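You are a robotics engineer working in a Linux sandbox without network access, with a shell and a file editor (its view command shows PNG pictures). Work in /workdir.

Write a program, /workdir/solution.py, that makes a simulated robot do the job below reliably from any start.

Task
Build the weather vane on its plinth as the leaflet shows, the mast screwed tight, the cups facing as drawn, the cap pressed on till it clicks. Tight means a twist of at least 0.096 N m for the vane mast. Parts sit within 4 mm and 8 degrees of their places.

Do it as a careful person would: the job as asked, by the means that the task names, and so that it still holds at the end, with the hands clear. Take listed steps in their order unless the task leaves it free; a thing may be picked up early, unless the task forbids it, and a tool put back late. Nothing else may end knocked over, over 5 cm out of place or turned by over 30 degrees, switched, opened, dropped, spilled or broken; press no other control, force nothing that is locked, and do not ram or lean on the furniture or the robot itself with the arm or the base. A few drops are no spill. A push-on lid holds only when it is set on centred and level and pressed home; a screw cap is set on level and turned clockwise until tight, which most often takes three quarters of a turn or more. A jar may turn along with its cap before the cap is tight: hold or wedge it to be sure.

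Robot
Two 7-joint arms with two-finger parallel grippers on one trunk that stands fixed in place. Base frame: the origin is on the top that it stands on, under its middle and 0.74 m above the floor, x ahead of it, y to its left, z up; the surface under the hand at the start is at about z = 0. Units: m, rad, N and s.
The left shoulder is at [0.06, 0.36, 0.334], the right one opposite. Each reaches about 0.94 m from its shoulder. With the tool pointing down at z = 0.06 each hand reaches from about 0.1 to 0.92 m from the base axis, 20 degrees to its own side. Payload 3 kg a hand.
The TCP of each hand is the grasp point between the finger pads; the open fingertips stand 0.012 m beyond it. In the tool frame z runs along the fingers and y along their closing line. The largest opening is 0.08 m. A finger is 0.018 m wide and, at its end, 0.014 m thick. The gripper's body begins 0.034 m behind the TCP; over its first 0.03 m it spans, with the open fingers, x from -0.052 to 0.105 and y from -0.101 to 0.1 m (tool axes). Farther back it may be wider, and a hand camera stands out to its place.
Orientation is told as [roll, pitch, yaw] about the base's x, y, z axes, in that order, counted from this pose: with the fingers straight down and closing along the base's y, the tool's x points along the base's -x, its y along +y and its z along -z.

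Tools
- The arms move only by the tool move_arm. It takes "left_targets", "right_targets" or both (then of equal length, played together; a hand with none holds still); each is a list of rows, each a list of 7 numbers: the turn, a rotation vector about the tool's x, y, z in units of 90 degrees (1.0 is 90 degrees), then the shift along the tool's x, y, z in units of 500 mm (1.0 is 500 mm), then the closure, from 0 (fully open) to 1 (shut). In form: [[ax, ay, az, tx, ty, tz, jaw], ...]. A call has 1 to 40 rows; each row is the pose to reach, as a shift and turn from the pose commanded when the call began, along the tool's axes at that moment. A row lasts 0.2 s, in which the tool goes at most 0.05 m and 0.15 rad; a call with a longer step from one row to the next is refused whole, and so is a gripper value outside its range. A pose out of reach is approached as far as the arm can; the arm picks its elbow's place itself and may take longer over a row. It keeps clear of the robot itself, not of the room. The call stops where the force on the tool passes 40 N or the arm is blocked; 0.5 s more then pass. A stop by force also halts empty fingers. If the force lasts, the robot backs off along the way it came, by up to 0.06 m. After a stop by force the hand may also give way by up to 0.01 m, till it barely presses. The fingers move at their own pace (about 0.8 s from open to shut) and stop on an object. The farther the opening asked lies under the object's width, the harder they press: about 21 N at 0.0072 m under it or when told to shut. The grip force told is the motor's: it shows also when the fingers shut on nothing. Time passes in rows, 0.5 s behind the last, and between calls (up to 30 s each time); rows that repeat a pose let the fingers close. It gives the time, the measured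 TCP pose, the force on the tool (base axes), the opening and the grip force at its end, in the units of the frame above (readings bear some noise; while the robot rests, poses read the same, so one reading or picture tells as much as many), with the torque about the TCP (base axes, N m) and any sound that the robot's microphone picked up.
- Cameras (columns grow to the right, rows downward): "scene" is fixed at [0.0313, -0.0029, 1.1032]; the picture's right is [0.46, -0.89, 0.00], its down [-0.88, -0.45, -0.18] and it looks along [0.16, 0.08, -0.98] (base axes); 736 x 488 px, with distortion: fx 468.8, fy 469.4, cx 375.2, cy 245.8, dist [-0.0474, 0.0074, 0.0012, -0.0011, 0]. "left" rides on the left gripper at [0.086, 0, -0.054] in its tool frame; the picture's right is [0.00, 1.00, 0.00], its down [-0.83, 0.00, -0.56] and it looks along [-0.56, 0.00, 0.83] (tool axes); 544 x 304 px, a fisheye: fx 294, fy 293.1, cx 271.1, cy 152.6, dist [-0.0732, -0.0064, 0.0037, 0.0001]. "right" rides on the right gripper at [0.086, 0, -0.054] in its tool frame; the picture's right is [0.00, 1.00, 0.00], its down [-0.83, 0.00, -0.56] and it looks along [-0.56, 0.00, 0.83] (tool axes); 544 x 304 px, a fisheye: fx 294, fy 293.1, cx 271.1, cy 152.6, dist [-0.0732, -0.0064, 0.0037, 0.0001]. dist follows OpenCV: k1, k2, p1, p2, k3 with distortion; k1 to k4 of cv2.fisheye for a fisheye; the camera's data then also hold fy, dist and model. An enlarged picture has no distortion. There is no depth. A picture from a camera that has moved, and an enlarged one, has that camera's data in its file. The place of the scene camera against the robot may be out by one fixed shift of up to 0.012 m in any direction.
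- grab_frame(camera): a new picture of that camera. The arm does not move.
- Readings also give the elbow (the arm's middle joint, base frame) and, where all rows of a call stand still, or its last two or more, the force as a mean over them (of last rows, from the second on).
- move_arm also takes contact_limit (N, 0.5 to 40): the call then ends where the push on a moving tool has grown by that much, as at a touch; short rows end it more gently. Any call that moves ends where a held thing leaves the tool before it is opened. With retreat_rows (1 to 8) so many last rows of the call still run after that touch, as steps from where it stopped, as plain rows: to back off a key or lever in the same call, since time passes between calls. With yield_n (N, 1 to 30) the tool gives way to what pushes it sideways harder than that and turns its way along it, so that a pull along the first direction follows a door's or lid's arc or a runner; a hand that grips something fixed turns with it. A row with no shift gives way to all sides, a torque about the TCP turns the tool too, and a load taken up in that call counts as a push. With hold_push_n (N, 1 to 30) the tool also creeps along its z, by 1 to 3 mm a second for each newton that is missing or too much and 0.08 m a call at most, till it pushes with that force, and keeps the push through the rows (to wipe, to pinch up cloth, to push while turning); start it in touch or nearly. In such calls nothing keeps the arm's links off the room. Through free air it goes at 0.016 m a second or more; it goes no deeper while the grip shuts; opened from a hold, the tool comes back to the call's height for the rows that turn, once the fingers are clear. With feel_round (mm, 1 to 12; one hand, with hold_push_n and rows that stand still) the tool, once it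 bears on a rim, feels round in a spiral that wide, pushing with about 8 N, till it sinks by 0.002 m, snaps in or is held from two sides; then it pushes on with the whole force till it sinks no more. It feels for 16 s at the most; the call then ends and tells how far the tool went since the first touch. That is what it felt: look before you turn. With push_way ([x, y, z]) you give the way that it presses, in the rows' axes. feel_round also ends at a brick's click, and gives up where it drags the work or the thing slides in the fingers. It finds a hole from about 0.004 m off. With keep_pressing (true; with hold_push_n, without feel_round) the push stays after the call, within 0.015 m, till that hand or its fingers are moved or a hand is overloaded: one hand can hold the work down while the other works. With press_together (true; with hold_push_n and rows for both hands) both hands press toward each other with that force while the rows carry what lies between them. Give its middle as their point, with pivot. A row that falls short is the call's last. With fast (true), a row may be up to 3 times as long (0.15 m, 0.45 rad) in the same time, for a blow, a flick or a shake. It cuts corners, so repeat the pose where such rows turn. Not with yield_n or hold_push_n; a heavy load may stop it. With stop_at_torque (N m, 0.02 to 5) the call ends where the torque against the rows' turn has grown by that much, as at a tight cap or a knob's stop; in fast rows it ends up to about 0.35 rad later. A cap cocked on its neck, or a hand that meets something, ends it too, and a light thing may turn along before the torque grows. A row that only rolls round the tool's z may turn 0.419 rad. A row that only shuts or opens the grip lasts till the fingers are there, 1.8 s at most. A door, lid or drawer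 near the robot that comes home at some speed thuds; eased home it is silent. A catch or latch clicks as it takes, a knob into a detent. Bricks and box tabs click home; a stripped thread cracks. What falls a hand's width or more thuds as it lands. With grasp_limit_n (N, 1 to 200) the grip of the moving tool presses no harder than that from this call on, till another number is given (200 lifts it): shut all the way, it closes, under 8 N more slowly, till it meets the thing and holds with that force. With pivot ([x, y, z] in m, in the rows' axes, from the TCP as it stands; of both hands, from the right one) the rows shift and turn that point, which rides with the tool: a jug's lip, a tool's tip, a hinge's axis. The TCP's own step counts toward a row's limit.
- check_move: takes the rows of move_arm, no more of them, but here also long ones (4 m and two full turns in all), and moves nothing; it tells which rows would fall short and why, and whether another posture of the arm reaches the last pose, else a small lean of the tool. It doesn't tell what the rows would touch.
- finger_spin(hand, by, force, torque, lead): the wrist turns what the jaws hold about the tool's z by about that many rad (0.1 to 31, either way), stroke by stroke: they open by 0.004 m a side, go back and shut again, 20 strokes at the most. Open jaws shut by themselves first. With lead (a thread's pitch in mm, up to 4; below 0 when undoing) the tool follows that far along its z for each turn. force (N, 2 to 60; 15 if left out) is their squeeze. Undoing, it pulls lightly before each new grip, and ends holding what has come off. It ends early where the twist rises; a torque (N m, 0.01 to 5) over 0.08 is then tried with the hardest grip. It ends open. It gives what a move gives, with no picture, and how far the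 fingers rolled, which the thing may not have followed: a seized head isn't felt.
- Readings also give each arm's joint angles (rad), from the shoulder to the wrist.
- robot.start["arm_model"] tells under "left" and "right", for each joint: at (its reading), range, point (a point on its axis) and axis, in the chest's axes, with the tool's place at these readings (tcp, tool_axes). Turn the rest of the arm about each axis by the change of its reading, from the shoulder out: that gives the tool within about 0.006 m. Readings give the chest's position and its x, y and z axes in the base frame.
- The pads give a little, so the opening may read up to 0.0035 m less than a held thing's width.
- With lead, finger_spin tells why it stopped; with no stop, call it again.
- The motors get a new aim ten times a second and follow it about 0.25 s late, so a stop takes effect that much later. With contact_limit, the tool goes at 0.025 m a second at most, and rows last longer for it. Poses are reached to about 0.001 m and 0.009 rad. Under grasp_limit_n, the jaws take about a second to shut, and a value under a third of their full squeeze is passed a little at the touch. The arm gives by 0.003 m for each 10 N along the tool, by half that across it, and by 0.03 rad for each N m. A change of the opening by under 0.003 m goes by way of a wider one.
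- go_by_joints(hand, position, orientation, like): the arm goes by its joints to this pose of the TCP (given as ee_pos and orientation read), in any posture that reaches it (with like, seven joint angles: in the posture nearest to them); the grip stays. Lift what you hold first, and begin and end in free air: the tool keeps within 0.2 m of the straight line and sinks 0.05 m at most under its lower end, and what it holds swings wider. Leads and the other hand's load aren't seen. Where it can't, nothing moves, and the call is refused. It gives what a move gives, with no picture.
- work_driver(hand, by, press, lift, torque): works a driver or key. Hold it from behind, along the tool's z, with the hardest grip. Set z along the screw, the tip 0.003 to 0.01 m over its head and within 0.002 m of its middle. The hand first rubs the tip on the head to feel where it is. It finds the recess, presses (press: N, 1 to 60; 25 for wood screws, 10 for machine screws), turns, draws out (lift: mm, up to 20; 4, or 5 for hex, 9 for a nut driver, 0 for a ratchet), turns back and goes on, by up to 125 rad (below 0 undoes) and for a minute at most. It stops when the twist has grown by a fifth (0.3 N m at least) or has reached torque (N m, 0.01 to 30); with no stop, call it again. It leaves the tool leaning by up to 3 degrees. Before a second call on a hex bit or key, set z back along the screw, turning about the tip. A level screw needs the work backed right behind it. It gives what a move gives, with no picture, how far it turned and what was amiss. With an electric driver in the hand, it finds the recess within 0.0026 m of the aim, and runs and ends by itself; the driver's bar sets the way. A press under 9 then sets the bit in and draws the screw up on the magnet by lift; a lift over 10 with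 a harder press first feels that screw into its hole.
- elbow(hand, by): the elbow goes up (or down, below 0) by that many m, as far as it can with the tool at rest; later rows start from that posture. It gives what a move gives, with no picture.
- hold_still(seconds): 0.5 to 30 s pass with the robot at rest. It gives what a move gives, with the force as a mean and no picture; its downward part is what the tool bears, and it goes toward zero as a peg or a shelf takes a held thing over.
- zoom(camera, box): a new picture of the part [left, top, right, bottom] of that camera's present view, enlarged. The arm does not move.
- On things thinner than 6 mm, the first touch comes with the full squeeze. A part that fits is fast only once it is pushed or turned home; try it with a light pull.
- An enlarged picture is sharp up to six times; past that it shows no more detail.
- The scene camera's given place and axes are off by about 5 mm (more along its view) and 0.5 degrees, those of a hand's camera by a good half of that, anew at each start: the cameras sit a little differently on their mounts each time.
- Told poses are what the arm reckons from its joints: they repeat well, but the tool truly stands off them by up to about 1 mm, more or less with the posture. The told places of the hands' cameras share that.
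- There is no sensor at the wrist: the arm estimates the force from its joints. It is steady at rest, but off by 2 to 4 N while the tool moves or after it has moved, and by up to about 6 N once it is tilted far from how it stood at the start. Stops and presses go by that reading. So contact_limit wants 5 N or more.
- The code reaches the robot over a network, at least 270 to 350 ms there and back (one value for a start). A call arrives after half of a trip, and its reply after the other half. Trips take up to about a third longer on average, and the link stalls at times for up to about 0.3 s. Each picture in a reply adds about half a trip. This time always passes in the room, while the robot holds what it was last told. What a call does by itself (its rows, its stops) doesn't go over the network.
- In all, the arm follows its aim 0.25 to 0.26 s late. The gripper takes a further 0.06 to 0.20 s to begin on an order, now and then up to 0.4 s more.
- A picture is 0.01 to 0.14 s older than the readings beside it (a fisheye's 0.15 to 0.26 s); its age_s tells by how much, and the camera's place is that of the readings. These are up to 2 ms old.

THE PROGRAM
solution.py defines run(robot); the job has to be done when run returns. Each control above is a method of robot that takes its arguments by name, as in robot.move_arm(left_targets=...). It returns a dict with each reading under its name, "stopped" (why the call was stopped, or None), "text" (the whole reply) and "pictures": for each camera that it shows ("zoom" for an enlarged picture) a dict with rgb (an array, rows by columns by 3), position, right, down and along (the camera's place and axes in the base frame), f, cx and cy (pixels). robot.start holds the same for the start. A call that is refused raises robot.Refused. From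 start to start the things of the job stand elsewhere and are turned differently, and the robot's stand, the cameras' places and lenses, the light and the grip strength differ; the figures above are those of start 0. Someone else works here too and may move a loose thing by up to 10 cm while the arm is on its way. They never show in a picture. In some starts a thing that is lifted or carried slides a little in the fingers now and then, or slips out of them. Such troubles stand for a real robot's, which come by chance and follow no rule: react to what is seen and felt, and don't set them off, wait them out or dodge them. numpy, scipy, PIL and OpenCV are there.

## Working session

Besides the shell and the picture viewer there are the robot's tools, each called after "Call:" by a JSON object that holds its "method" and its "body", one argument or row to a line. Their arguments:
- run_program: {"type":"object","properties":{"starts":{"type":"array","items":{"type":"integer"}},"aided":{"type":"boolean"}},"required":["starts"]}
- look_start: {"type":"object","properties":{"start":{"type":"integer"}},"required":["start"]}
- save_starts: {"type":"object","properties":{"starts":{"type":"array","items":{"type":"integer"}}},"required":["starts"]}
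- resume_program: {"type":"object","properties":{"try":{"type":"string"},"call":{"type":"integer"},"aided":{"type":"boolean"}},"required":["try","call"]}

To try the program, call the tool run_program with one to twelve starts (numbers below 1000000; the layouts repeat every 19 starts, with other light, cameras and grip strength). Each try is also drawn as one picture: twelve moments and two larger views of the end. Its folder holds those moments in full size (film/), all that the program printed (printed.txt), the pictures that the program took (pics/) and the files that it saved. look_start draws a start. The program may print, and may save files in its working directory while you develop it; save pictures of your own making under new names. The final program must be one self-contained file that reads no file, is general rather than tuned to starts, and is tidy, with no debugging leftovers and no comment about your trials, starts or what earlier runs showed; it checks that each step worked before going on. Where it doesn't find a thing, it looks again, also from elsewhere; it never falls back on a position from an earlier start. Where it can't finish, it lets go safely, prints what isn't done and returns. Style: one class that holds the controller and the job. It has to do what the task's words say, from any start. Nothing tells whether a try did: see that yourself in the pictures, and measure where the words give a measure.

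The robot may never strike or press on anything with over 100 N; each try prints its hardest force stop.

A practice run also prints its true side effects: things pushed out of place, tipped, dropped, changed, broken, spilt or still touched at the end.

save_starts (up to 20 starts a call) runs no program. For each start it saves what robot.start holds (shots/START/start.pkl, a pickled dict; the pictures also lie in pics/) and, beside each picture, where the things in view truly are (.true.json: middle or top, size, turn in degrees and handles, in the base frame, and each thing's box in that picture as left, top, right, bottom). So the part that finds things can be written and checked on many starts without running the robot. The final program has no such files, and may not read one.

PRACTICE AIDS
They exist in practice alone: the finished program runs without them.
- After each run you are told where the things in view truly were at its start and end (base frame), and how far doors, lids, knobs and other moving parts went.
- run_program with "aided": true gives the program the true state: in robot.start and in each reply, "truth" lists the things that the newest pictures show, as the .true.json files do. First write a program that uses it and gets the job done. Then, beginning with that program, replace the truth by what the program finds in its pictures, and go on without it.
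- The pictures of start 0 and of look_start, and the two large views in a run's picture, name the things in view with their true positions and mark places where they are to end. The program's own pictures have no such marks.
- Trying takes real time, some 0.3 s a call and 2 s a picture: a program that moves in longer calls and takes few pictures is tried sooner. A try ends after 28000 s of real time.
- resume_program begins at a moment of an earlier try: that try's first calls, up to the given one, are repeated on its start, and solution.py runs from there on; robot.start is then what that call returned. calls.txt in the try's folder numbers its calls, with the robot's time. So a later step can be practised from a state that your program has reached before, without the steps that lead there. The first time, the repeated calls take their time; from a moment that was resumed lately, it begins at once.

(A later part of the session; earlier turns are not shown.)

```bash
cd /workdir && cat dev/p3_fit.py dev/p4_arm.py dev/p5_find.py
```

```text
# ----------------------------------------------------------------------------------- laying models on pictures

def make_view(rgb, T, f, cx, cy):
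    """A picture without distortion; T is the camera's pose (x to the right, y down, z along the view)."""
    return Record(rgb=rgb, smooth=cv2.GaussianBlur(rgb.astype(np.float32), (0, 0), 0.9), T=T, f=f,
                  centre=np.array([cx, cy]), size=np.array(rgb.shape[1::-1]), slack=None)


def project(view, points):
    local = apply(inv(view.T), points)
    return view.f * local[..., :2] / np.maximum(local[..., 2:], 1e-3) + view.centre


def back_project(view, pixels, height):
    rays = np.insert((np.asarray(pixels, float) - view.centre) / view.f, 2, 1, axis=-1) @ view.T[:3, :3].T
    return view.T[:3, 3] + rays * (height - view.T[2, 3]) / rays[..., 2:]


def hidden(eye, points, things, grow=-0.15 * MM):
    """Which of the points the things hide from the eye."""
    result = np.zeros(len(points), bool)
    for thing in things:
        back = inv(thing.T)
        start, local = apply(back, eye), apply(back, points)
        rays = unit(local - start)
        near = np.flatnonzero(norm(np.cross(thing.model.middle - start, rays)) < thing.model.radius + grow)
        for planes in thing.model.planes if len(near) else ():
            height = planes[:, :3] @ start + planes[:, 3] - grow
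            if height.max() < 0.02:  # the camera's own housing
                continue
            rate = (local[near] - start) @ planes[:, :3].T
            cut = -height / np.where(np.abs(rate) < 1e-12, 1e-12, rate)
            enter = np.where(rate < 0, cut, 0).max(1)
            result[near] |= enter < np.where(rate >= 0, cut, 1).min(1).clip(max=1)
    return result


def edge_points(view, thing, others=(), count=350):
    """Points on the visible edges of a thing: their places, pixels, and the edges' normals in the picture."""
    m, eye = thing.model, view.T[:3, 3]
    facing = np.einsum('ek,ejk->ej', unit(apply(inv(thing.T), eye) - m.ends.mean(1)), m.normals)
    outline = (facing[:, 0] > 0) != (facing[:, 1] > 0)
    chosen = outline | (m.sharp & (facing.min(1) > 0.08))
    ends = apply(thing.T, m.ends[chosen])
    pixels = project(view, ends)
    lengths = norm(pixels[:, 1] - pixels[:, 0]).clip(1e-6, 3000)
    lengths /= np.sqrt(np.maximum(1, lengths / 40))  # a long straight edge tells less than its length suggests
    total = np.cumsum(lengths)
    stations = np.arange(1.0, total[-1], max(2.0, total[-1] / (3 * count))) if len(total) else np.zeros(0)
    index = np.searchsorted(total, stations)
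    share = ((total[index] - stations) / lengths[index])[:, None]
    points = ends[index, 0] * share + ends[index, 1] * (1 - share)
    normals = unit(pixels[index, 1] - pixels[index, 0])[:, ::-1] * (1, -1)
    at = project(view, points)
    keep = np.flatnonzero((at > 4).all(1) & (at < view.size - 5).all(1) & ((points - eye) @ view.T[:3, 2] > 0.02))
    keep = keep[~hidden(eye, points[keep], [thing]) & ~hidden(eye, points[keep], others, 0.2 * MM)]
    keep = keep[np.linspace(0, len(keep) - 1, min(count, len(keep))).astype(int)]
    return points[keep], at[keep], normals[keep]


def edge_strength(view, pixels, normals, reach):
    """How marked an edge is (0 to 1) at each whole-pixel step along the normals."""
    steps = np.arange(-reach - 1, reach + 2)[None, :, None]
    profile = 0
    for side in (-1.5, 0, 1.5):
        grid = (pixels + side * normals[:, ::-1] * (1, -1))[:, None] + steps * normals[:, None]
        profile = profile + cv2.remap(view.smooth, grid.astype(np.float32), None, cv2.INTER_LINEAR,
                                      borderMode=cv2.BORDER_REPLICATE) / 3
    slope = norm(profile[:, 2:] - profile[:, :-2]) / (profile[:, 1:-1].mean(2) + 40)
    return slope / (slope + 0.08)


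def nearest_edge(strength, expected, spread):
    """The offset and strength of the edge that best suits the expected offset, for each point."""
    reach = strength.shape[1] // 2
    left, middle, right = strength[:, :-2], strength[:, 1:-1], strength[:, 2:]
    slopes = [s / (1 - s) for s in (left, middle, right)]
    offsets = np.arange(1 - reach, reach) + np.clip(
        0.5 * (slopes[0] - slopes[2]) / (slopes[0] - 2 * slopes[1] + slopes[2] - 1e-9), -0.5, 0.5)
    peaks = np.where((middle >= left) & (middle > right) & (middle > 0.2), middle, 0)
    best = (peaks ** 2 * np.exp(-0.5 * ((offsets - expected[:, None]) / spread) ** 2)).argmax(1)
    rows = np.arange(len(best))
    return offsets[rows, best], peaks[rows, best]


def fit(views, things, others=(), search=True):
    """Moves the things so that their edges lie on those in the views.

    thing.slack and view.slack (None for a fixed camera) tell how far each may be off, as a shift and a turn along
    its `axes` or those of the base.  Each thing gets its new pose T and its `match`, the share of its edges found.
    """
    movers = list(things) + [view for view in views if view.slack is not None]
    scales = block_diag(*(np.kron(np.eye(2), getattr(mover, 'axes', np.eye(3))) * mover.slack for mover in movers))
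    first = [mover.T for mover in movers]
    pivots = [apply(thing.T, getattr(thing, 'pivot', thing.model.middle)) for thing in things]
    pivots += [pivots[0]] * (len(movers) - len(things))
    state = np.zeros(len(scales))
    for stage in range(0 if search else 1, 4):
        rows, samples, owners = [], [], []
        for view, (k, thing) in itertools.product(views, enumerate(things)):
            points, pixels, normals = edge_points(view, thing, [t for t in (*things, *others) if t is not thing])
            if not len(points):
                continue
            depth = (points - view.T[:3, 3]) @ view.T[:3, 2]
            lean = -((pixels - view.centre) * normals).sum(1, keepdims=True) / view.f
            gain = np.hstack([normals, lean]) @ view.T[:3, :3].T * (view.f / depth)[:, None]
            row = np.zeros((len(points), len(state)))
            for j, mover in enumerate(movers):
                if mover is thing or mover is view:
                    lever = points - pivots[j] - (scales @ state)[6 * j:6 * j + 3]
                    row[:, 6 * j:6 * j + 6] = np.hstack([gain, np.cross(lever, gain)]) * (1 if j == k else -1)
            rows.append(row @ scales)
            samples.append((view, pixels, normals, np.maximum(0.6, 0.08 * MM * view.f / depth)))
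            owners.append(np.full(len(points), k))
        if not rows:
            for thing in things:
                thing.match = 0.0
            return
        J, owners, noise = np.concatenate(rows), np.concatenate(owners), np.concatenate([s[3] for s in samples])
        reach = int(np.clip(2.5 * np.percentile(norm(J), 90), 8, 110)) if stage == 0 else 10
        strength = np.concatenate([edge_strength(*sample[:3], reach) for sample in samples])
        step = sample_step(J, strength) if stage == 0 else np.zeros(len(state))
        for spread in (3.5, 2.5, 2.0, 1.5) if stage < 2 else (2.0, 1.5):
            offsets, peaks = nearest_edge(strength, J @ step, spread * noise[:, None] / 0.6)
            weights = peaks ** 2 / (1 + ((offsets - J @ step) / (spread * noise)) ** 2) ** 2 / (8 * noise ** 2)
            step = np.linalg.solve(J.T * weights @ J + np.eye(len(state)), J.T @ (weights * offsets) - state)
        state += step
        for j, mover in enumerate(movers):
            mover.T = twisted(first[j], (scales @ state)[6 * j:6 * j + 6], pivots[j])
    found = (np.abs(offsets - J @ step) < 2.5 * noise) * np.clip((peaks - 0.15) / 0.2, 0, 1)
    for k, thing in enumerate(things):
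        thing.match = float(found[owners == k].mean()) if k in owners else 0.0


def sample_step(J, strength):
    """The step (in units of the slack) that puts the most points on edges, by sampling from coarse to fine."""
    random = np.random.default_rng(0)
    every = max(1, len(J) // 350)
    J, strength = J[::every].astype(np.float32), strength[::every].astype(np.float32)
    reach = strength.shape[1] // 2
    base = np.arange(len(J))[:, None] * strength.shape[1] + reach
    best, width = np.zeros((1, J.shape[1])), 1.0
    scale = np.median(norm(J))
    while True:
        blur = max(1.0, 0.3 * width * scale)
        span = 2 * int(blur / 2) + 1
        wide = cv2.GaussianBlur(cv2.dilate(strength, np.ones((1, span))), (0, 0), blur, sigmaY=0.01).ravel()
        trials = np.concatenate([best, best[random.integers(len(best), size=1500)]
                                 + width * random.standard_normal((1500, J.shape[1]))])
        offsets = np.rint(J @ trials.T.astype(np.float32)).astype(int).clip(-reach, reach)
        scores = wide[base + offsets].mean(0) - 0.002 * (trials ** 2).sum(1)
        best = trials[np.argsort(-scores)[:40]]
        if width * scale < 2:
            return best[0]
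        width *= 0.55


# ------------------------------------------------------------------------------------------------------ an arm

def make_arm(told, chest):
    axes = unit(np.array(told['axis']))
    return Record(at=np.array(told['at']), low=np.array(told['range'])[:, 0], high=np.array(told['range'])[:, 1],
                  points=np.array(told['point']) + chest, axes=axes, spins=np.cross(np.eye(3), axes[:, None]),
                  tool=pose(told['tcp'] + chest, rot(rotvec(np.array(told['tool_axes']).T))))


def forward(arm, q):
    """For rows of joint angles: the tool's poses, and a point on each joint's axis and its direction."""
    turn, shift = np.tile(np.eye(3), (len(q), 1, 1)), np.zeros((len(q), 3))
    points, axes = np.zeros((2, len(q), 7, 3))
    for i, spin in enumerate(arm.spins):
        points[:, i], axes[:, i] = turn @ arm.points[i] + shift, turn @ arm.axes[i]
        by = (q[:, i] - arm.at[i])[:, None, None]
        turn = turn @ (np.eye(3) + np.sin(by) * spin + (1 - np.cos(by)) * (spin @ spin))
        shift = points[:, i] - turn @ arm.points[i]
    T = np.tile(np.eye(4), (len(q), 1, 1))
    T[:, :3, :3], T[:, :3, 3] = turn, shift
    return T @ arm.tool, points, axes


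def inverse(arm, goals, seeds=None):
    """Postures with the elbow up for the tool's poses, and how awkward each is (infinite if out of reach)."""
    goals = np.array(goals).reshape(-1, 4, 4)
    if seeds is None:
        way = heading((goals[:, :3, 3] - 0.1 * goals[:, :3, 2] - arm.points[0]).T)
        yaw = np.arctan2(-goals[:, 1, 0] - goals[:, 0, 1], goals[:, 1, 1] - goals[:, 0, 0])
        middle = (arm.low[6] + arm.high[6]) / 2
        seeds = np.tile([0, 0, 0, 2.3, 0, 0.9, 0], (len(goals), 1))
        seeds[:, 0], seeds[:, 6] = arm.axes[0, 2] * way, wrap(arm.axes[0, 2] * (way - yaw) - middle) + middle
    q = np.array(np.broadcast_to(seeds, (len(goals), 7)))
    for step in range(30):
        T, points, axes = forward(arm, q)
        error = np.hstack([goals[:, :3, 3] - T[:, :3, 3],
                           0.3 * rotvec(goals[:, :3, :3] @ T[:, :3, :3].transpose(0, 2, 1))])
        J = np.concatenate([np.cross(axes, T[:, None, :3, 3] - points), 0.3 * axes], 2)
        square = J.transpose(0, 2, 1) @ J
        drift = -q * (0, 0, 0.4, 0, 0.1, 0, 0) + np.maximum(0, arm.low + 0.3 - q) - np.maximum(0, q - arm.high + 0.3)
        drift *= step < 24
        rest = error[..., None] - J.transpose(0, 2, 1) @ drift[..., None]
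        change = drift + (J @ np.linalg.solve(square + 1e-4 * np.eye(6), rest))[..., 0]
        q = np.clip(q + change / np.maximum(1, np.abs(change).max(1, keepdims=True) / 0.35), arm.low, arm.high)
    room = np.minimum(q - arm.low, arm.high - q) - (0.2, 0.2, 0.2, 0.07, 0.2, 0.15, 0.4)
    agility = np.sqrt(np.linalg.eigvalsh(square)[:, 0].clip(0))
    cost = (np.maximum(0, 1 - room / 0.2) ** 2).sum(1) + q ** 2 @ (0, 0, 1, 0, 0.15, 0, 0)
    cost += 0.0015 / (agility + 1e-3) ** 2
    good = (norm(error) < 5e-4) & (room.min(1) > 0) & (np.abs(q[:, 2]) < 0.7) & (agility > 0.03)
    return q, np.where(good, cost, np.inf)


def links(arm, q):
    """For rows of joint angles: the tool's poses, and balls (x, y, z, radius) round the links from the foot up."""
    T, points, axes = forward(arm, q)
    shoulder, upper, elbow, wrist = points[:, 1], points[:, 2], points[:, 3], points[:, 5]
    fore = axes[:, 4] * np.sign(((wrist - elbow) * axes[:, 4]).sum(1, keepdims=True))
    balls = [(shoulder - Z * drop, radius) for drop, radius in ((0.3, 0.085), (0.22, 0.072), (0.15, 0.068), (0.08, 0.07))]
    balls += [(shoulder + (upper - shoulder) * share, 0.068) for share in (0.25, 0.5, 0.75)]
    for side in (1, -1):
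        balls += [(shoulder + side * 0.068 * axes[:, 1], 0.066), (elbow + side * 0.05 * axes[:, 3], 0.066)]
    balls += [(wrist - back * fore, 0.062) for back in (0.34, 0.27, 0.2)]
    balls += [(wrist - back * fore + arm.axes[0, 2] * out * axes[:, 5], radius)
              for back, out, radius in ((0.15, 0.05, 0.045), (0.08, 0.075, 0.04), (0, 0.075, 0.055))]
    balls += [(wrist, 0.058)] + [(T[:, :3, 3] - back * T[:, :3, 2], 0.05) for back in (0.18, 0.25)]
    return T, np.stack([np.insert(centre, 3, radius, axis=1) for centre, radius in balls], 1)


def box_gap(T, boxes, balls):
    """The least distance between boxes that ride with the tool and some balls."""
    local = (balls[:, :3] - T[:3, 3]) @ T[:3, :3]
    middle, half = bounds(np.concatenate([boxes[:, 0] - boxes[:, 1], boxes[:, 0] + boxes[:, 1]]))
    near = (np.abs(local - middle) - half).max(1) < balls[:, 3] + 0.03
    gaps = norm(np.maximum(np.abs(local[near, None] - boxes[:, 0]) - boxes[:, 1], 0)) - balls[near, 3:]
    return gaps.min(initial=0.03)


def as_balls(points, radius=0.0):
    return np.insert(np.asarray(points, float).reshape(-1, 3), 3, radius, axis=1)


# ---------------------------------------------------------------------------------------------- finding things

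# Lightness, red less green and green less blue, as logarithms counted from the board's colour; then their spreads.
COLOURS = {'board': ((-0.06, -0.01, -0.01), (0.15, 0.035, 0.035)), 'black': ((-0.8, 0.02, 0.0), (0.3, 0.04, 0.04)),
           'white': ((0.5, 0.06, 0.05), (0.3, 0.045, 0.055)), 'wood': ((0.15, 0.16, 0.28), (0.4, 0.06, 0.08)),
           'brown': ((-0.12, 0.34, 0.25), (0.25, 0.05, 0.06)), 'red': ((-0.25, 0.85, 0.08), (0.5, 0.25, 0.08)),
           'yellow': ((-0.2, 0.22, 0.95), (0.6, 0.07, 0.22)), 'blue': ((-0.3, -0.24, -0.42), (0.4, 0.08, 0.13)),
           'green': ((-0.25, -0.42, 0.38), (0.5, 0.13, 0.13))}
RIM = np.ones((9, 9), np.uint8)


def lies_over(thing, points):
    """Which of the points are straight over the thing's bounding box."""
    middle, half = bounds(thing.model.corners)
    return (np.abs(apply(inv(thing.T), points) - middle) < half)[..., :2].all(-1)


def classify(view, board, wide=False):
    """Gives the view a map for each colour, and `open`: the pixels over the board or, if wide, the table round it."""
    places = back_project(view, np.stack(np.meshgrid(*map(np.arange, view.size)), 2), board.T[2, 3])
    inner = lies_over(board, places)
    outer = lies_over(Record(model=TABLE, T=board.T), places) & ~inner & wide
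    view.open, logs = np.uint8(inner | outer), np.log(view.smooth + 10)
    for region in inner, outer:
        logs[region] -= np.median(logs[region], 0) if region.any() else 0
    shade = logs @ np.float32([[1 / 3, 1, 0], [1 / 3, -1, 1], [1 / 3, 0, -1]])
    light = cv2.medianBlur(np.uint8(128 + 100 * (shade[..., 0] * view.open).clip(-1, 1)), 121)
    shade[..., 0] -= ((light - 128.0) / 100).clip(-0.4, 0.2)
    odds = np.array([(1 + (((shade - mean) / spread) ** 2).sum(2) / 10) ** -7 / spread.prod()
                     for mean, spread in np.float32(list(COLOURS.values()))])
    view.maps = dict(zip(COLOURS, odds / odds.sum(0)))
    glare, pale = view.smooth[..., :2].min(2) > 235, view.smooth[..., 2] > 222
    view.maps['white'][glare], view.maps['wood'][glare] = pale[glare], ~pale[glare]


def cover(view, T, solids):
    """The silhouette of some solids with a margin, and the pixel at its top left."""
    outlines = [project(view, apply(T, solid)).clip(-300, 850) for solid in solids
                if apply(inv(view.T) @ T, solid)[:, 2].min() > 0.03]
    corners = np.concatenate(outlines or [[(0, 0)]]).astype(int)
    low, high = corners.min(0) - 6, corners.max(0) + 7
    mask = np.zeros((high - low)[::-1], np.uint8)
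    for outline in outlines:
        cv2.fillConvexPoly(mask, cv2.convexHull(np.int32((outline - low) * 8)), 1, shift=3)
    return mask, low


def window(image, corner, size):
    """A part of an image, with zeros beyond its border."""
    return cv2.warpAffine(image, np.float32([[1, 0, -corner[0]], [0, 1, -corner[1]]]), tuple(map(int, size)))


def blot(view, thing):
    """Marks the pixels of a known thing as telling nothing about any other."""
    mask, corner = cover(view, thing.T, thing.model.solids)
    view.open &= 1 - window(cv2.dilate(mask, RIM[:4, :4]), -corner, view.size)


def overlap(view, colour, mask, corner, reach=(0, 0)):
    """For shifts of a silhouette: the area in it that has the colour, and the area that tells for or against it."""
    frame = corner - reach, np.add(mask.shape[::-1], np.multiply(reach, 2))
    shown = np.float32(window(view.open, *frame))
    tint = window(view.maps[colour], *frame) * shown
    inside, visible, beside = [
        cv2.matchTemplate(image, np.float32(template), cv2.TM_CCORR) if any(reach) else np.vdot(image, template)
        for image, template in ((tint, mask), (shown, mask), (tint, cv2.dilate(mask, RIM) - mask))]
    return inside / (mask.sum() + 1), (visible + 0.8 * beside) / (mask.sum() + 1)


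def agreement(views, thing):
    """How well the colours in the views bear out a thing's pose (0 to 1), and in how many views' worth it shows."""
    middle, inside, shown = apply(thing.T, thing.model.middle), 0, 0
    for view in views:
        margin = 1.5 * view.f * thing.model.radius / norm(middle - view.T[:3, 3])
        if (np.abs(project(view, middle) - view.size / 2) < view.size / 2 + margin).all():
            inside, shown = np.add((inside, shown), overlap(view, thing.colour, *cover(view, thing.T, thing.model.dyed)))
    return inside / (shown + 0.1), shown


def showing(m, turn):
    """The model of what shows of a resting part: if it stands, its peg may be in a holder."""
    return m.body if turn[2, 2] > 0.9 else m


def guesses(view, thing, ground):
    """For each patch of the thing's colour and each way to rest, the poses that explain the patch best."""
    m = thing.model
    middle, half = bounds(np.concatenate(m.dyed))

    def resting(pixel, stance):
        point = back_project(view, pixel, 0.04)
        for _ in range(2):
            point = back_project(view, pixel, ground(point) + ((middle - m.corners) @ stance[2]).max())
        return point

    patches = cv2.morphologyEx(np.uint8(view.maps[thing.colour] > 0.5) & view.open, cv2.MORPH_CLOSE, RIM[:5, :5])
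    for left, top, width, height, area in cv2.connectedComponentsWithStats(patches)[2][1:]:
        centre = np.array([left + width / 2, top + height / 2])
        span = 2 * norm(half) * view.f / norm(back_project(view, centre, 0.02) - view.T[:3, 3])
        for stances in m.stances if np.hypot(width, height) > 0.3 * span else ():
            point, solids, scored = resting(centre, stances[0]), showing(m, stances[0]).dyed, []
            for stance in stances:
                mask, corner = cover(view, pose(point - stance @ middle, stance), solids)
                if area > 0.25 * mask.sum():
                    reach = np.abs(np.subtract(mask.shape[::-1], (width + 12, height + 12))) // 2 + 4
                    inside, shown = overlap(view, thing.colour, mask, corner, reach)
                    _, score, _, at = cv2.minMaxLoc(inside / np.maximum(shown, 0.7))
                    scored.append((score, centre + at - reach, stance))
            for score, pixel, stance in heapq.nlargest(3, scored, key=lambda item: item[0]):
                if score > 0.3:
                    yield pose(resting(pixel, stance) - stance @ middle, stance)


def tumbled(views, thing, start):
    """The poses near a given one, but turned any way, that suit the colours best: for a thing that leans on others."""
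    def placed(T):
        return Record(model=thing.model, colour=thing.colour, T=T)

    random, best = np.random.default_rng(0), [start]
    views = heapq.nlargest(5, views, key=lambda view: agreement([view], placed(start))[1] * random.uniform(0.7, 1))
    for count, shift, turn in (150, 10, 0), (900, 2, 2), (400, 4, 0.3), (300, 2.5, 0.15), (300, 1.2, 0.07):
        twists = random.normal(0, [shift * MM] * 3 + [turn] * 3, (count, 6))
        best += [twisted(T, twist, apply(T, thing.model.middle)) for T, twist in zip(itertools.cycle(best), twists)]
        best = heapq.nlargest(8, best, key=lambda T: agreement(views, placed(T))[0])
    return best


def gap_between(m, first, second):
    """How far two poses of a model differ: the least shift of a corner that takes one to the other."""
    return min(norm(apply(first @ same, m.corners[::7]) - apply(second, m.corners[::7])).max() for same in m.same)


def find(views, thing, others, ground, last_seen=(), seats=(), thorough=False):
    """The best pose of a thing in the views by colours and edges, as a record with a score."""
    def candidate(T, leeway=None):
        return Record(model=showing(thing.model, T), colour=thing.colour, T=T, slack=leeway)

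    def belief(T):
        return agreement(views, candidate(T))[0] * (1 if T[2, 2] > 0.9 else 0.9)

    def sources():
        yield last_seen, 1.15
        poses = [*seats, *(T for view in views for T in guesses(view, thing, ground))]
        yield poses, 1
        if thorough and poses:
            yield tumbled(views, thing, max(poses, key=belief)), 0.9

    best, enough = Record(score=0), 0.7 if thorough else 0.6
    for poses, trust in sources():
        tried = []
        for T in sorted(poses, key=belief, reverse=True):
            if len(tried) > 8 or belief(T) < max(0.25, 0.8 * best.score):
                break
            if all(gap_between(thing.model, T, other) > 2 * MM + 0.1 * thing.model.radius for other in tried):
                tried.append(T)
                for leeway, share in (slack(2.5, 0.4, 6, 1), trust), (slack(3, 5, 6, 3), 0.8):
                    trial = candidate(T, leeway)
                    fit([view for view in views if agreement([view], trial)[1] > 0.2], [trial], others)
                    trial.score = share * trial.match * belief(trial.T); TRIED.append(trial)
                    best = max(best, trial, key=lambda trial: trial.score)
                    if best.score > enough:
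                        break
        if best.score > enough:
            break
    return best
TRIED=[]
```

```bash
cd /workdir && sed -n 1,400p dev/p6_job.py
```

```text
# ----------------------------------------------------------------------------------------------------- the job

TOOL_DOWN = np.diag([-1.0, 1.0, -1.0])
COMPASS = ('red', 'green', 'blue', 'yellow')  # north, west, south, east: anticlockwise from above
SPINDLE_TIP = 192 * MM
APPROACH = 0.06
SWEEP = PI / 3
PITCH = 1.0 * MM
PLATES = ('tile', 'fin', 'head')
CORNERS = box(2, 2, 2)

# How far a thing may be off from where it is expected: as a rule, and after a mishap.
RESTING = slack(3, 0.4, 5, 1), slack(6, 6, 12, 3), slack(6, 14, 14, 6)
HELD = slack(1.2, 2, 2), slack(4, 8, 8)
SEATED = slack(1, 1.5, 2, 1.5), slack(2, 4, 8, 4), slack(4, 10, 12, 9)
SWAYING = slack(0.8, 2.5, 1.2), slack(1, 4, 2), slack(1, 4, 7)
FIXED = slack(1, 0.3, 1), slack(2, 0.8, 2, 1.5)
# How a held part may have slid: down by so much, and round the closing line by so much.
SLIDES = [(0.012, 0), (0.024, 0)] + [(0.003, way * turn) for turn in (0.3, 0.6, 0.9, 1.2) for way in (1, -1)]


def make_thing(name, colour, base=None, place=(0, 0, 0), yaw=0.0, entry=None, proud=0):
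    """A thing of the kit with its seat on another one.

    It first meets that one `entry` above the seat, and stays `proud` of it until it is screwed or pressed home.
    """
    m, local = KIT[name], yawed(yaw, np.array(place) * MM)
    seat = Record(base=base, local=local, entry=entry or m.peg or SPINDLE_TIP - local[2, 3], proud=proud * MM)
    return Record(name=name, colour=colour, model=m, seat=seat, T=None, built=base is None, handy=None, spot=None,
                  spins=name in ('shaft', 'cross'))


def leaflet(plinth):
    """The steps of the leaflet.  Each is a list of parts, which may go on in any order."""
    quarters = [k * PI / 2 for k in range(4)]
    mast = make_thing('mast', 'wood', plinth, entry=11.2 * MM, proud=4)
    shaft = make_thing('shaft', 'wood', mast, (0, 0, 98.5), -PI / 2)
    cross = make_thing('cross', 'wood', mast, (0, 0, 160.5))
    return [[mast],
            [make_thing('tile', colour, plinth, rot(Z * way) @ (53, 0, 0), way + PI / 2)
             for way, colour in zip(quarters, COMPASS)],
            [make_thing('bead', 'white', mast, (0, 0, 84.5))],
            [shaft],
            [make_thing('fin', 'blue', shaft, (-80, 0, 16)), make_thing('head', 'red', shaft, (80, 0, 16))],
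            [make_thing('spacer', 'black', mast, (0, 0, 118.5))],
            [cross],
            [make_thing('cup', colour, cross, rot(Z * way) @ (66, 0, 10), way - PI / 2)
             for way, colour in zip(quarters, ('white', 'white', 'white', 'red'))],
            [make_thing('cap', 'black', mast, (0, 0, 184.3), proud=1)]]


def among(thing, things):
    return any(thing is other for other in things)


def levelled(T):
    return yawed(heading(T[:3, 0]), T[:3, 3])


class VaneBuilder:
    """The controller and the job.  A move that goes wrong raises RuntimeError, and the step is taken up again."""

    def __init__(self, robot):
        self.robot, self.reading = robot, robot.start
        self.hands = [self.make_hand('left', 1), self.make_hand('right', -1)]
        self.hands[0].other, self.hands[1].other = self.hands[::-1]
        self.plinth = make_thing('plinth', 'brown')
        self.steps = leaflet(self.plinth)
        self.parts = [part for step in self.steps for part in step]
        self.board = Record(model=BOARD, T=pose((0.3, 0, 0.02)), built=True)
        self.walls = np.array([0.72, 0.53])
        self.stand = as_balls([(-0.01, 0, z) for z in np.arange(0, 1, 0.04)] + [(0.04, 0, 0.04)], 0.06)
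        self.fixtures, self.free = self.stand, np.zeros((0, 3))
        self.unsure, self.clicked, self.tried, self.suspect = True, False, None, None
        self.failures, self.mishaps, self.screwed = [], 0, 0.0
        self.random = np.random.default_rng(0)
        self.read()

    def make_hand(self, name, side):
        start = self.robot.start
        picture = start['pictures'][name]
        hand = Record(name=name, side=side, arm=make_arm(start['arm_model'][name], np.array(start['chest position'])),
                      lens=picture, aim=self.told_pose(name), closure=0.0, load=None, grasp=None, trail=[],
                      refused=[], work=None, square=False, calibrated=False)
        axes = np.stack([picture['right'], picture['down'], picture['along']], 1)
        hand.mount = inv(hand.aim) @ pose(picture['position'], rot(rotvec(axes)))
        hand.rest = pose((0.36, 0.38 * side, 0.52), TOOL_DOWN @ rot(Y * 0.25))
        hand.rest_q = inverse(hand.arm, hand.rest)[0][0]
        return hand

    @property
    def floor(self):
        return 0.03 if self.plinth.T is None else self.plinth.T[2, 3] - PLINTH_HEIGHT

    def ground(self, points):
        """The height of the table, the board or the plinth under each point."""
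        if self.plinth.T is None:
            return self.floor
        return self.floor + PLINTH_HEIGHT * lies_over(self.plinth, points) - BOARD_HEIGHT * ~lies_over(self.board, points)

    def place(self, seat):
        """The pose of a seat, also of one on a part that is still to be built in."""
        return (seat.base.T if seat.base.built else self.place(seat.base.seat)) @ seat.local

    def goal(self, seat):
        """The pose of a seat, as if what it is on did not lean."""
        T = self.place(seat)
        return pose(T[:3, 3], (levelled(T @ inv(seat.local)) @ seat.local)[:3, :3])

    # ------------------------------------------------------------------------------------------------- the steps

    def build(self):
        """Takes the leaflet's steps, and then sees once more to the arrow and the rotor, which turn freely."""
        steps = self.steps + [step for step in self.steps if step[0].seat.base.spins]
        try:
            while steps:
                self.take_step(steps[0])
                del steps[0]
        except (RuntimeError, self.robot.Refused) as trouble:
            print(f'Stopped, as {trouble}.')
        self.withdraw()
        left = dict.fromkeys(part.name for step in steps for part in step)
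        print(f'Not done: {", ".join(left)}.' if left else 'The weather vane is built.')

    def take_step(self, step):
        self.failures, self.mishaps = [], 0
        for _ in range(60):
            try:
                if self.advance(step):
                    return
            except (RuntimeError, self.robot.Refused) as trouble:
                self.mishaps += 1
                if self.mishaps > 8 + 2 * len(step):
                    raise
                print(f'Trying again, as {trouble}.')
                if self.tried:
                    self.failures.append((self.tried.hand, self.tried.q))
                    self.suspect = self.tried.part
                self.unsure = True
        raise RuntimeError('the step makes no headway')

    def advance(self, step):
        """Makes the next move of a step, and tells whether that ended it."""
        self.tried = None
        for hand in self.hands:
            self.back_off(hand)
        holder = next((hand for hand in self.hands if hand.load), None)
        waiting = [part for part in step if not part.built]
        if holder:
            self.deliver(holder, among(holder.load, waiting))
        elif self.unsure:
            self.survey()
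        elif waiting:
            self.pick(self.next_pick(waiting))
        else:
            finish = {'mast': self.tighten, 'fin': self.true_up, 'cup': self.true_up, 'cap': self.press_home}
            if step[0].name in finish:
                finish[step[0].name](*step)
            return True
        return False

    def next_pick(self, waiting):
        """A way to take a part that will be hard to get at later, else one of the step, else one in its way."""
        loose = [part for part in self.parts if not part.built and part.T is not None]
        later = [part for part in loose if part.name not in PLATES and not among(part, waiting)]
        waiting = [part for part in waiting if part.T is not None]
        for part in later:
            if part.handy is None:
                part.handy = self.will_be_handy(part, part.T)
        plans = itertools.chain((self.plan_aside(part) for part in later if not part.handy),
                                (self.plan(part, part.seat, self.surroundings(part)) for part in waiting),
                                (self.plan_aside(part, anyhow) for anyhow in (False, True) for part in waiting),
                                (self.plan_aside(part) for part in loose for other in waiting
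                                 if part is not other and norm((part.T - other.T)[:3, 3]) < 0.12))
        plan = next(filter(None, plans), None)
        if not plan:
            raise RuntimeError('no part of it can be reached' if waiting else 'a part is not to be seen')
        return plan[0]

    def deliver(self, hand, due):
        """Sets the held part into its seat if it is due and the grip suits; else stands it on the board."""
        part = hand.load
        self.inspect(hand, part, HELD)
        option = self.plan_held(hand, part.seat) if due and not part.spot else None
        if option:
            self.set_in(option)
        else:
            self.set_aside(hand, itertools.chain(self.spots(part), self.spots(part, anyhow=True)))

    def withdraw(self):
        """Puts down what a hand still holds, and takes both hands clear."""
        for hand in sorted(self.hands * 2, key=lambda hand: hand.load is None):
            try:
                self.back_off(hand)
                if hand.load:
                    self.set_aside(hand, self.spots(hand.load, anyhow=True))
                self.travel(hand, hand.rest, hand.rest_q)
            except (RuntimeError, self.robot.Refused) as trouble:
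                print(f'The {hand.name} hand is not clear yet, as {trouble}.')

    # ---------------------------------------------------------------------------------------------- handling parts

    def go_to(self, option):
        """Takes the hand to where an option begins."""
        hand, self.tried = option.hand, option
        self.make_room(option)
        if not hand.load:
            self.open(hand, option.opening)
        self.travel(hand, option.start, option.start_q)
        hand.work = option
        if option.seat:
            hand.grasp = hand.grasp @ inv(option.same)
            self.read()

    def reach_for(self, option, leeways):
        """Takes a close look at the part, then brings the fingers to it.  By a flat one they feel for the ground."""
        hand, part, expected = option.hand, option.part, option.part.T
        self.go_to(option)
        if not self.inspect(hand, part, leeways):
            raise RuntimeError(f'the {part.name} is not where it was')
        if gap_between(part.model, expected, part.T) > 0.015:
            raise RuntimeError(f'the {part.name} has moved')
        T = part.T @ inv(expected) @ option.T
        room = self.headroom(T, hand_model(round(option.opening / MM)).boxes)
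        if np.ptp(part.model.corners @ part.T[2, :3]) > 0.012:
            self.move(hand, shifted(T, Z * max(0, 0.7 * MM - room)), pace=8 * MM)
        else:
            self.move(hand, shifted(T, Z * (5 * MM - room)), pace=8 * MM)
            self.move(hand, shifted(T, -Z * (4 * MM + room)), pace=0.7 * MM, contact_limit=7)
            self.move(hand, shifted(hand.aim, Z * 0.5 * MM))

    def pick(self, option):
        hand, part = option.hand, option.part
        self.reach_for(option, RESTING)
        self.open(hand, 0)
        if not max(2 * MM, option.grip.width - 8 * MM) < hand.opening < option.grip.width + 2.5 * MM:
            raise RuntimeError(f'the fingers missed the {part.name}')
        hand.load, hand.grasp, part.lay = part, inv(hand.T) @ part.T, part.T
        hand.square = part.name != 'cup' and abs(option.grip.T[2, 1]) < 0.01
        self.clicked = False
        self.move(hand, shifted(hand.aim, Z * 0.012), shifted(hand.aim, Z * 0.05), pace=0.01)
        hand.work = None

    def holding(self, hand, T):
        """The pose of the tool that holds its part at T."""
        tool = T @ inv(hand.grasp)
        if norm(rotvec((inv(tool) @ hand.T)[:3, :3])) > 0.25:
            raise RuntimeError(f'the {hand.load.name} has slid in the fingers')
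        return tool

    def let_go(self, hand):
        """Opens the fingers and draws them back."""
        hand.load = None
        self.open(hand, hand.work.opening)
        back = -hand.aim[:3, 2]
        self.move(hand, shifted(hand.aim, 0.01 * back), shifted(hand.aim, APPROACH * back), pace=0.015)
        hand.work = None

    def back_off(self, hand):
        """Takes a hand whose work was broken off straight up into free air."""
        option, hand.work = hand.work, None
        if option:
            if not hand.load:
                self.open(hand, option.opening)
            rise = max(option.start[2, 3], option.T[2, 3] + 0.04) - hand.T[2, 3]
            if rise > 0:
                self.move(hand, shifted(hand.aim, Z * rise), pace=8 * MM)

    def set_aside(self, hand, spots):
        part = hand.load
        option = next(filter(None, (self.plan_held(hand, spot) for spot in spots)), None)
        part.spot = part.handy = None
        if not option:
            raise RuntimeError(f'there is no place for the {part.name}')
        self.go_to(option)
        self.inspect(hand, part, HELD)
        T = self.holding(hand, option.own)
        self.move(hand, shifted(T, Z * 0.012), pace=0.015)
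        self.move(hand, shifted(T, -Z * 1.5 * MM), pace=MM, contact_limit=8)
        part.T = option.own
        self.let_go(hand)
        if not self.inspect(hand, part, RESTING):
            raise RuntimeError(f'the {part.name} did not stay where it was put')

    def set_in(self, option):
        """Sets the held part into its seat, watched by the other hand, and sees that it stays there."""
        hand, part, seat = option.hand, option.part, option.seat
        self.go_to(option)
        self.post_watcher(option)
        self.find_hole(hand, part)
        rest = max(option.drop, seat.proud)
        for beyond in 1.5 * MM, 3 * MM, 4.5 * MM:
            level = (self.unloaded(seat.base) @ seat.local)[2, 3] + rest
            reach = max(0, (hand.aim @ hand.grasp)[2, 3] - level + beyond)
            self.move(hand, shifted(hand.aim, -Z * reach), pace=max(1.5 * MM, reach / 20), contact_limit=10)
            self.watch(hand, part)
            if self.height(part) < rest + 2.5 * MM:
                break
        else:
            raise RuntimeError(f'the {part.name} sticks on its way in')
        self.turn_true(hand, seat.base)
        self.let_go(hand)
        self.check_seated(hand, part, seat.proud)

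    def check_seated(self, hand, part, proud=0.0):
        part.T, part.built = shifted(self.place(part.seat), Z * proud), True
        part.built = self.watch(hand, part) and self.sits(part)
        if not part.built:
            raise RuntimeError(f'the {part.name} does not sit right')

    def find_hole(self, hand, part):
        """Pecks at the seat, correcting after each peck and spiralling out, until the part's tip is in."""
        entry, tip, lag = part.seat.entry, -Z * part.model.peg, np.zeros(3)
        for peck in range(20):
            if not self.watch(hand, part):
                raise RuntimeError(f'the {part.name} is not to be seen at its seat')
            if self.height(part) < entry - 2 * MM:
                return
            lag += (apply(hand.aim @ hand.grasp, tip) - apply(part.T, tip) - lag) * (0.5, 0.5, 0)
            spiral = 0.4 * MM * np.sqrt(max(0, peck - 2)) * rot(Z * 2.4 * peck)[:, 0]
            aim = self.holding(hand, shifted(self.goal(part.seat), Z * entry + lag + spiral))
            above = shifted(aim, Z * 6 * MM)
            if peck:
                lift = shifted(hand.aim, Z * (above - hand.aim)[2, 3])
                self.move(hand, lift, above, above, shifted(aim, -Z * 3.5 * MM), pace=2.5 * MM)
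            else:
                self.move(hand, shifted(aim, Z * 0.012), above, pace=5 * MM)
        raise RuntimeError(f'the {part.name} does not go in')

    def height(self, part):
        return (inv(self.place(part.seat)) @ part.T)[2, 3]

    def sits(self, part):
        off = inv(self.place(part.seat)) @ part.T
        for same in part.model.same:
            T = off @ same
            error = angle(T[:3, 2], Z) if len(part.model.same) >= 12 else norm(rotvec(T[:3, :3]))
            if error < 0.11 and norm(T[:3, 3] - Z * np.clip(T[2, 3], 0, part.seat.proud)) < 3.5 * MM:
                return True
        return False

    def askew(self, base):
        """How far the arrow or the rotor has to turn to face as drawn."""
        return wrap(heading(self.place(base.seat)[:3, 0]) - heading(base.T[:3, 0])) if base.spins else 0

    def turn_true(self, hand, base):
        """Turns the arrow or the rotor to face as drawn, by the part that the hand holds in it."""
        turn = np.clip(self.askew(base), -0.35, 0.35)
        if abs(turn) > 0.015:
            self.swing(hand, base.T[:3, 3], turn)
            self.carry(base, twisted(base.T, np.append(np.zeros(5), turn), base.T[:3, 3]))

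    def swing(self, hand, point, turn):
        """Turns the tool about the upright through a point."""
        twists = np.linspace(0, (0, 0, 0, 0, 0, turn), 2 + int(abs(turn) / 0.04))[1:]
        self.move(hand, *(twisted(hand.aim, twist, point) for twist in twists), pace=8 * MM)

    def true_up(self, *parts):
        """Sees that the arrow or the rotor, with these parts in it, faces as drawn."""
        base = parts[0].seat.base
        if abs(self.askew(base)) > 0.024 + 0.01 * self.mishaps:
            option = self.best_way(parts, lambda part: [grip for grip in part.model.grips if grip.cost < RESCUE])
            self.reach_for(option, SEATED)
            self.post_watcher(option)
            self.open(option.hand, 0)
            self.watch(option.hand, option.part)
            self.turn_true(option.hand, base)
            self.let_go(option.hand)
            self.check_seated(option.hand, option.part)
            if abs(self.askew(base)) > 0.024:
                raise RuntimeError(f'the {base.name} does not face as drawn')

    def best_way(self, parts, grips_of, roll=0):
        """The best way to bring a hand to one of some built parts; `roll` weighs room for the wrist to turn."""
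        options = [option for hand, part in itertools.product(self.hands, parts)
                   for option in self.pickings(hand, part, grips_of(part), self.surroundings(part))]
        for option in options:
            option.cost += roll * (option.q[6] - (option.hand.arm.low[6] + option.hand.arm.high[6]) / 2) ** 2
        plan = self.cheapest([[option] for option in options])
        if not plan:
            raise RuntimeError(f'the {parts[0].name} is out of reach')
        return plan[0]

    def tighten(self, mast):
        """Spins the mast down by its spindle, then turns it tight by the post, which gives the fingers more hold."""
        self.spin_down(mast)
        option = self.plan_sweep(mast)
        hand = option.hand
        self.reach_for(option, SEATED)
        for stroke in range(2):
            if stroke:
                self.swing(hand, mast.T[:3, 3], SWEEP)
            self.open(hand, 0, limit=28)
            self.swing(hand, mast.T[:3, 3], -SWEEP)
            self.open(hand, option.opening)
        self.let_go(hand)
        self.post_watcher(option)
        self.check_seated(hand, mast)
```

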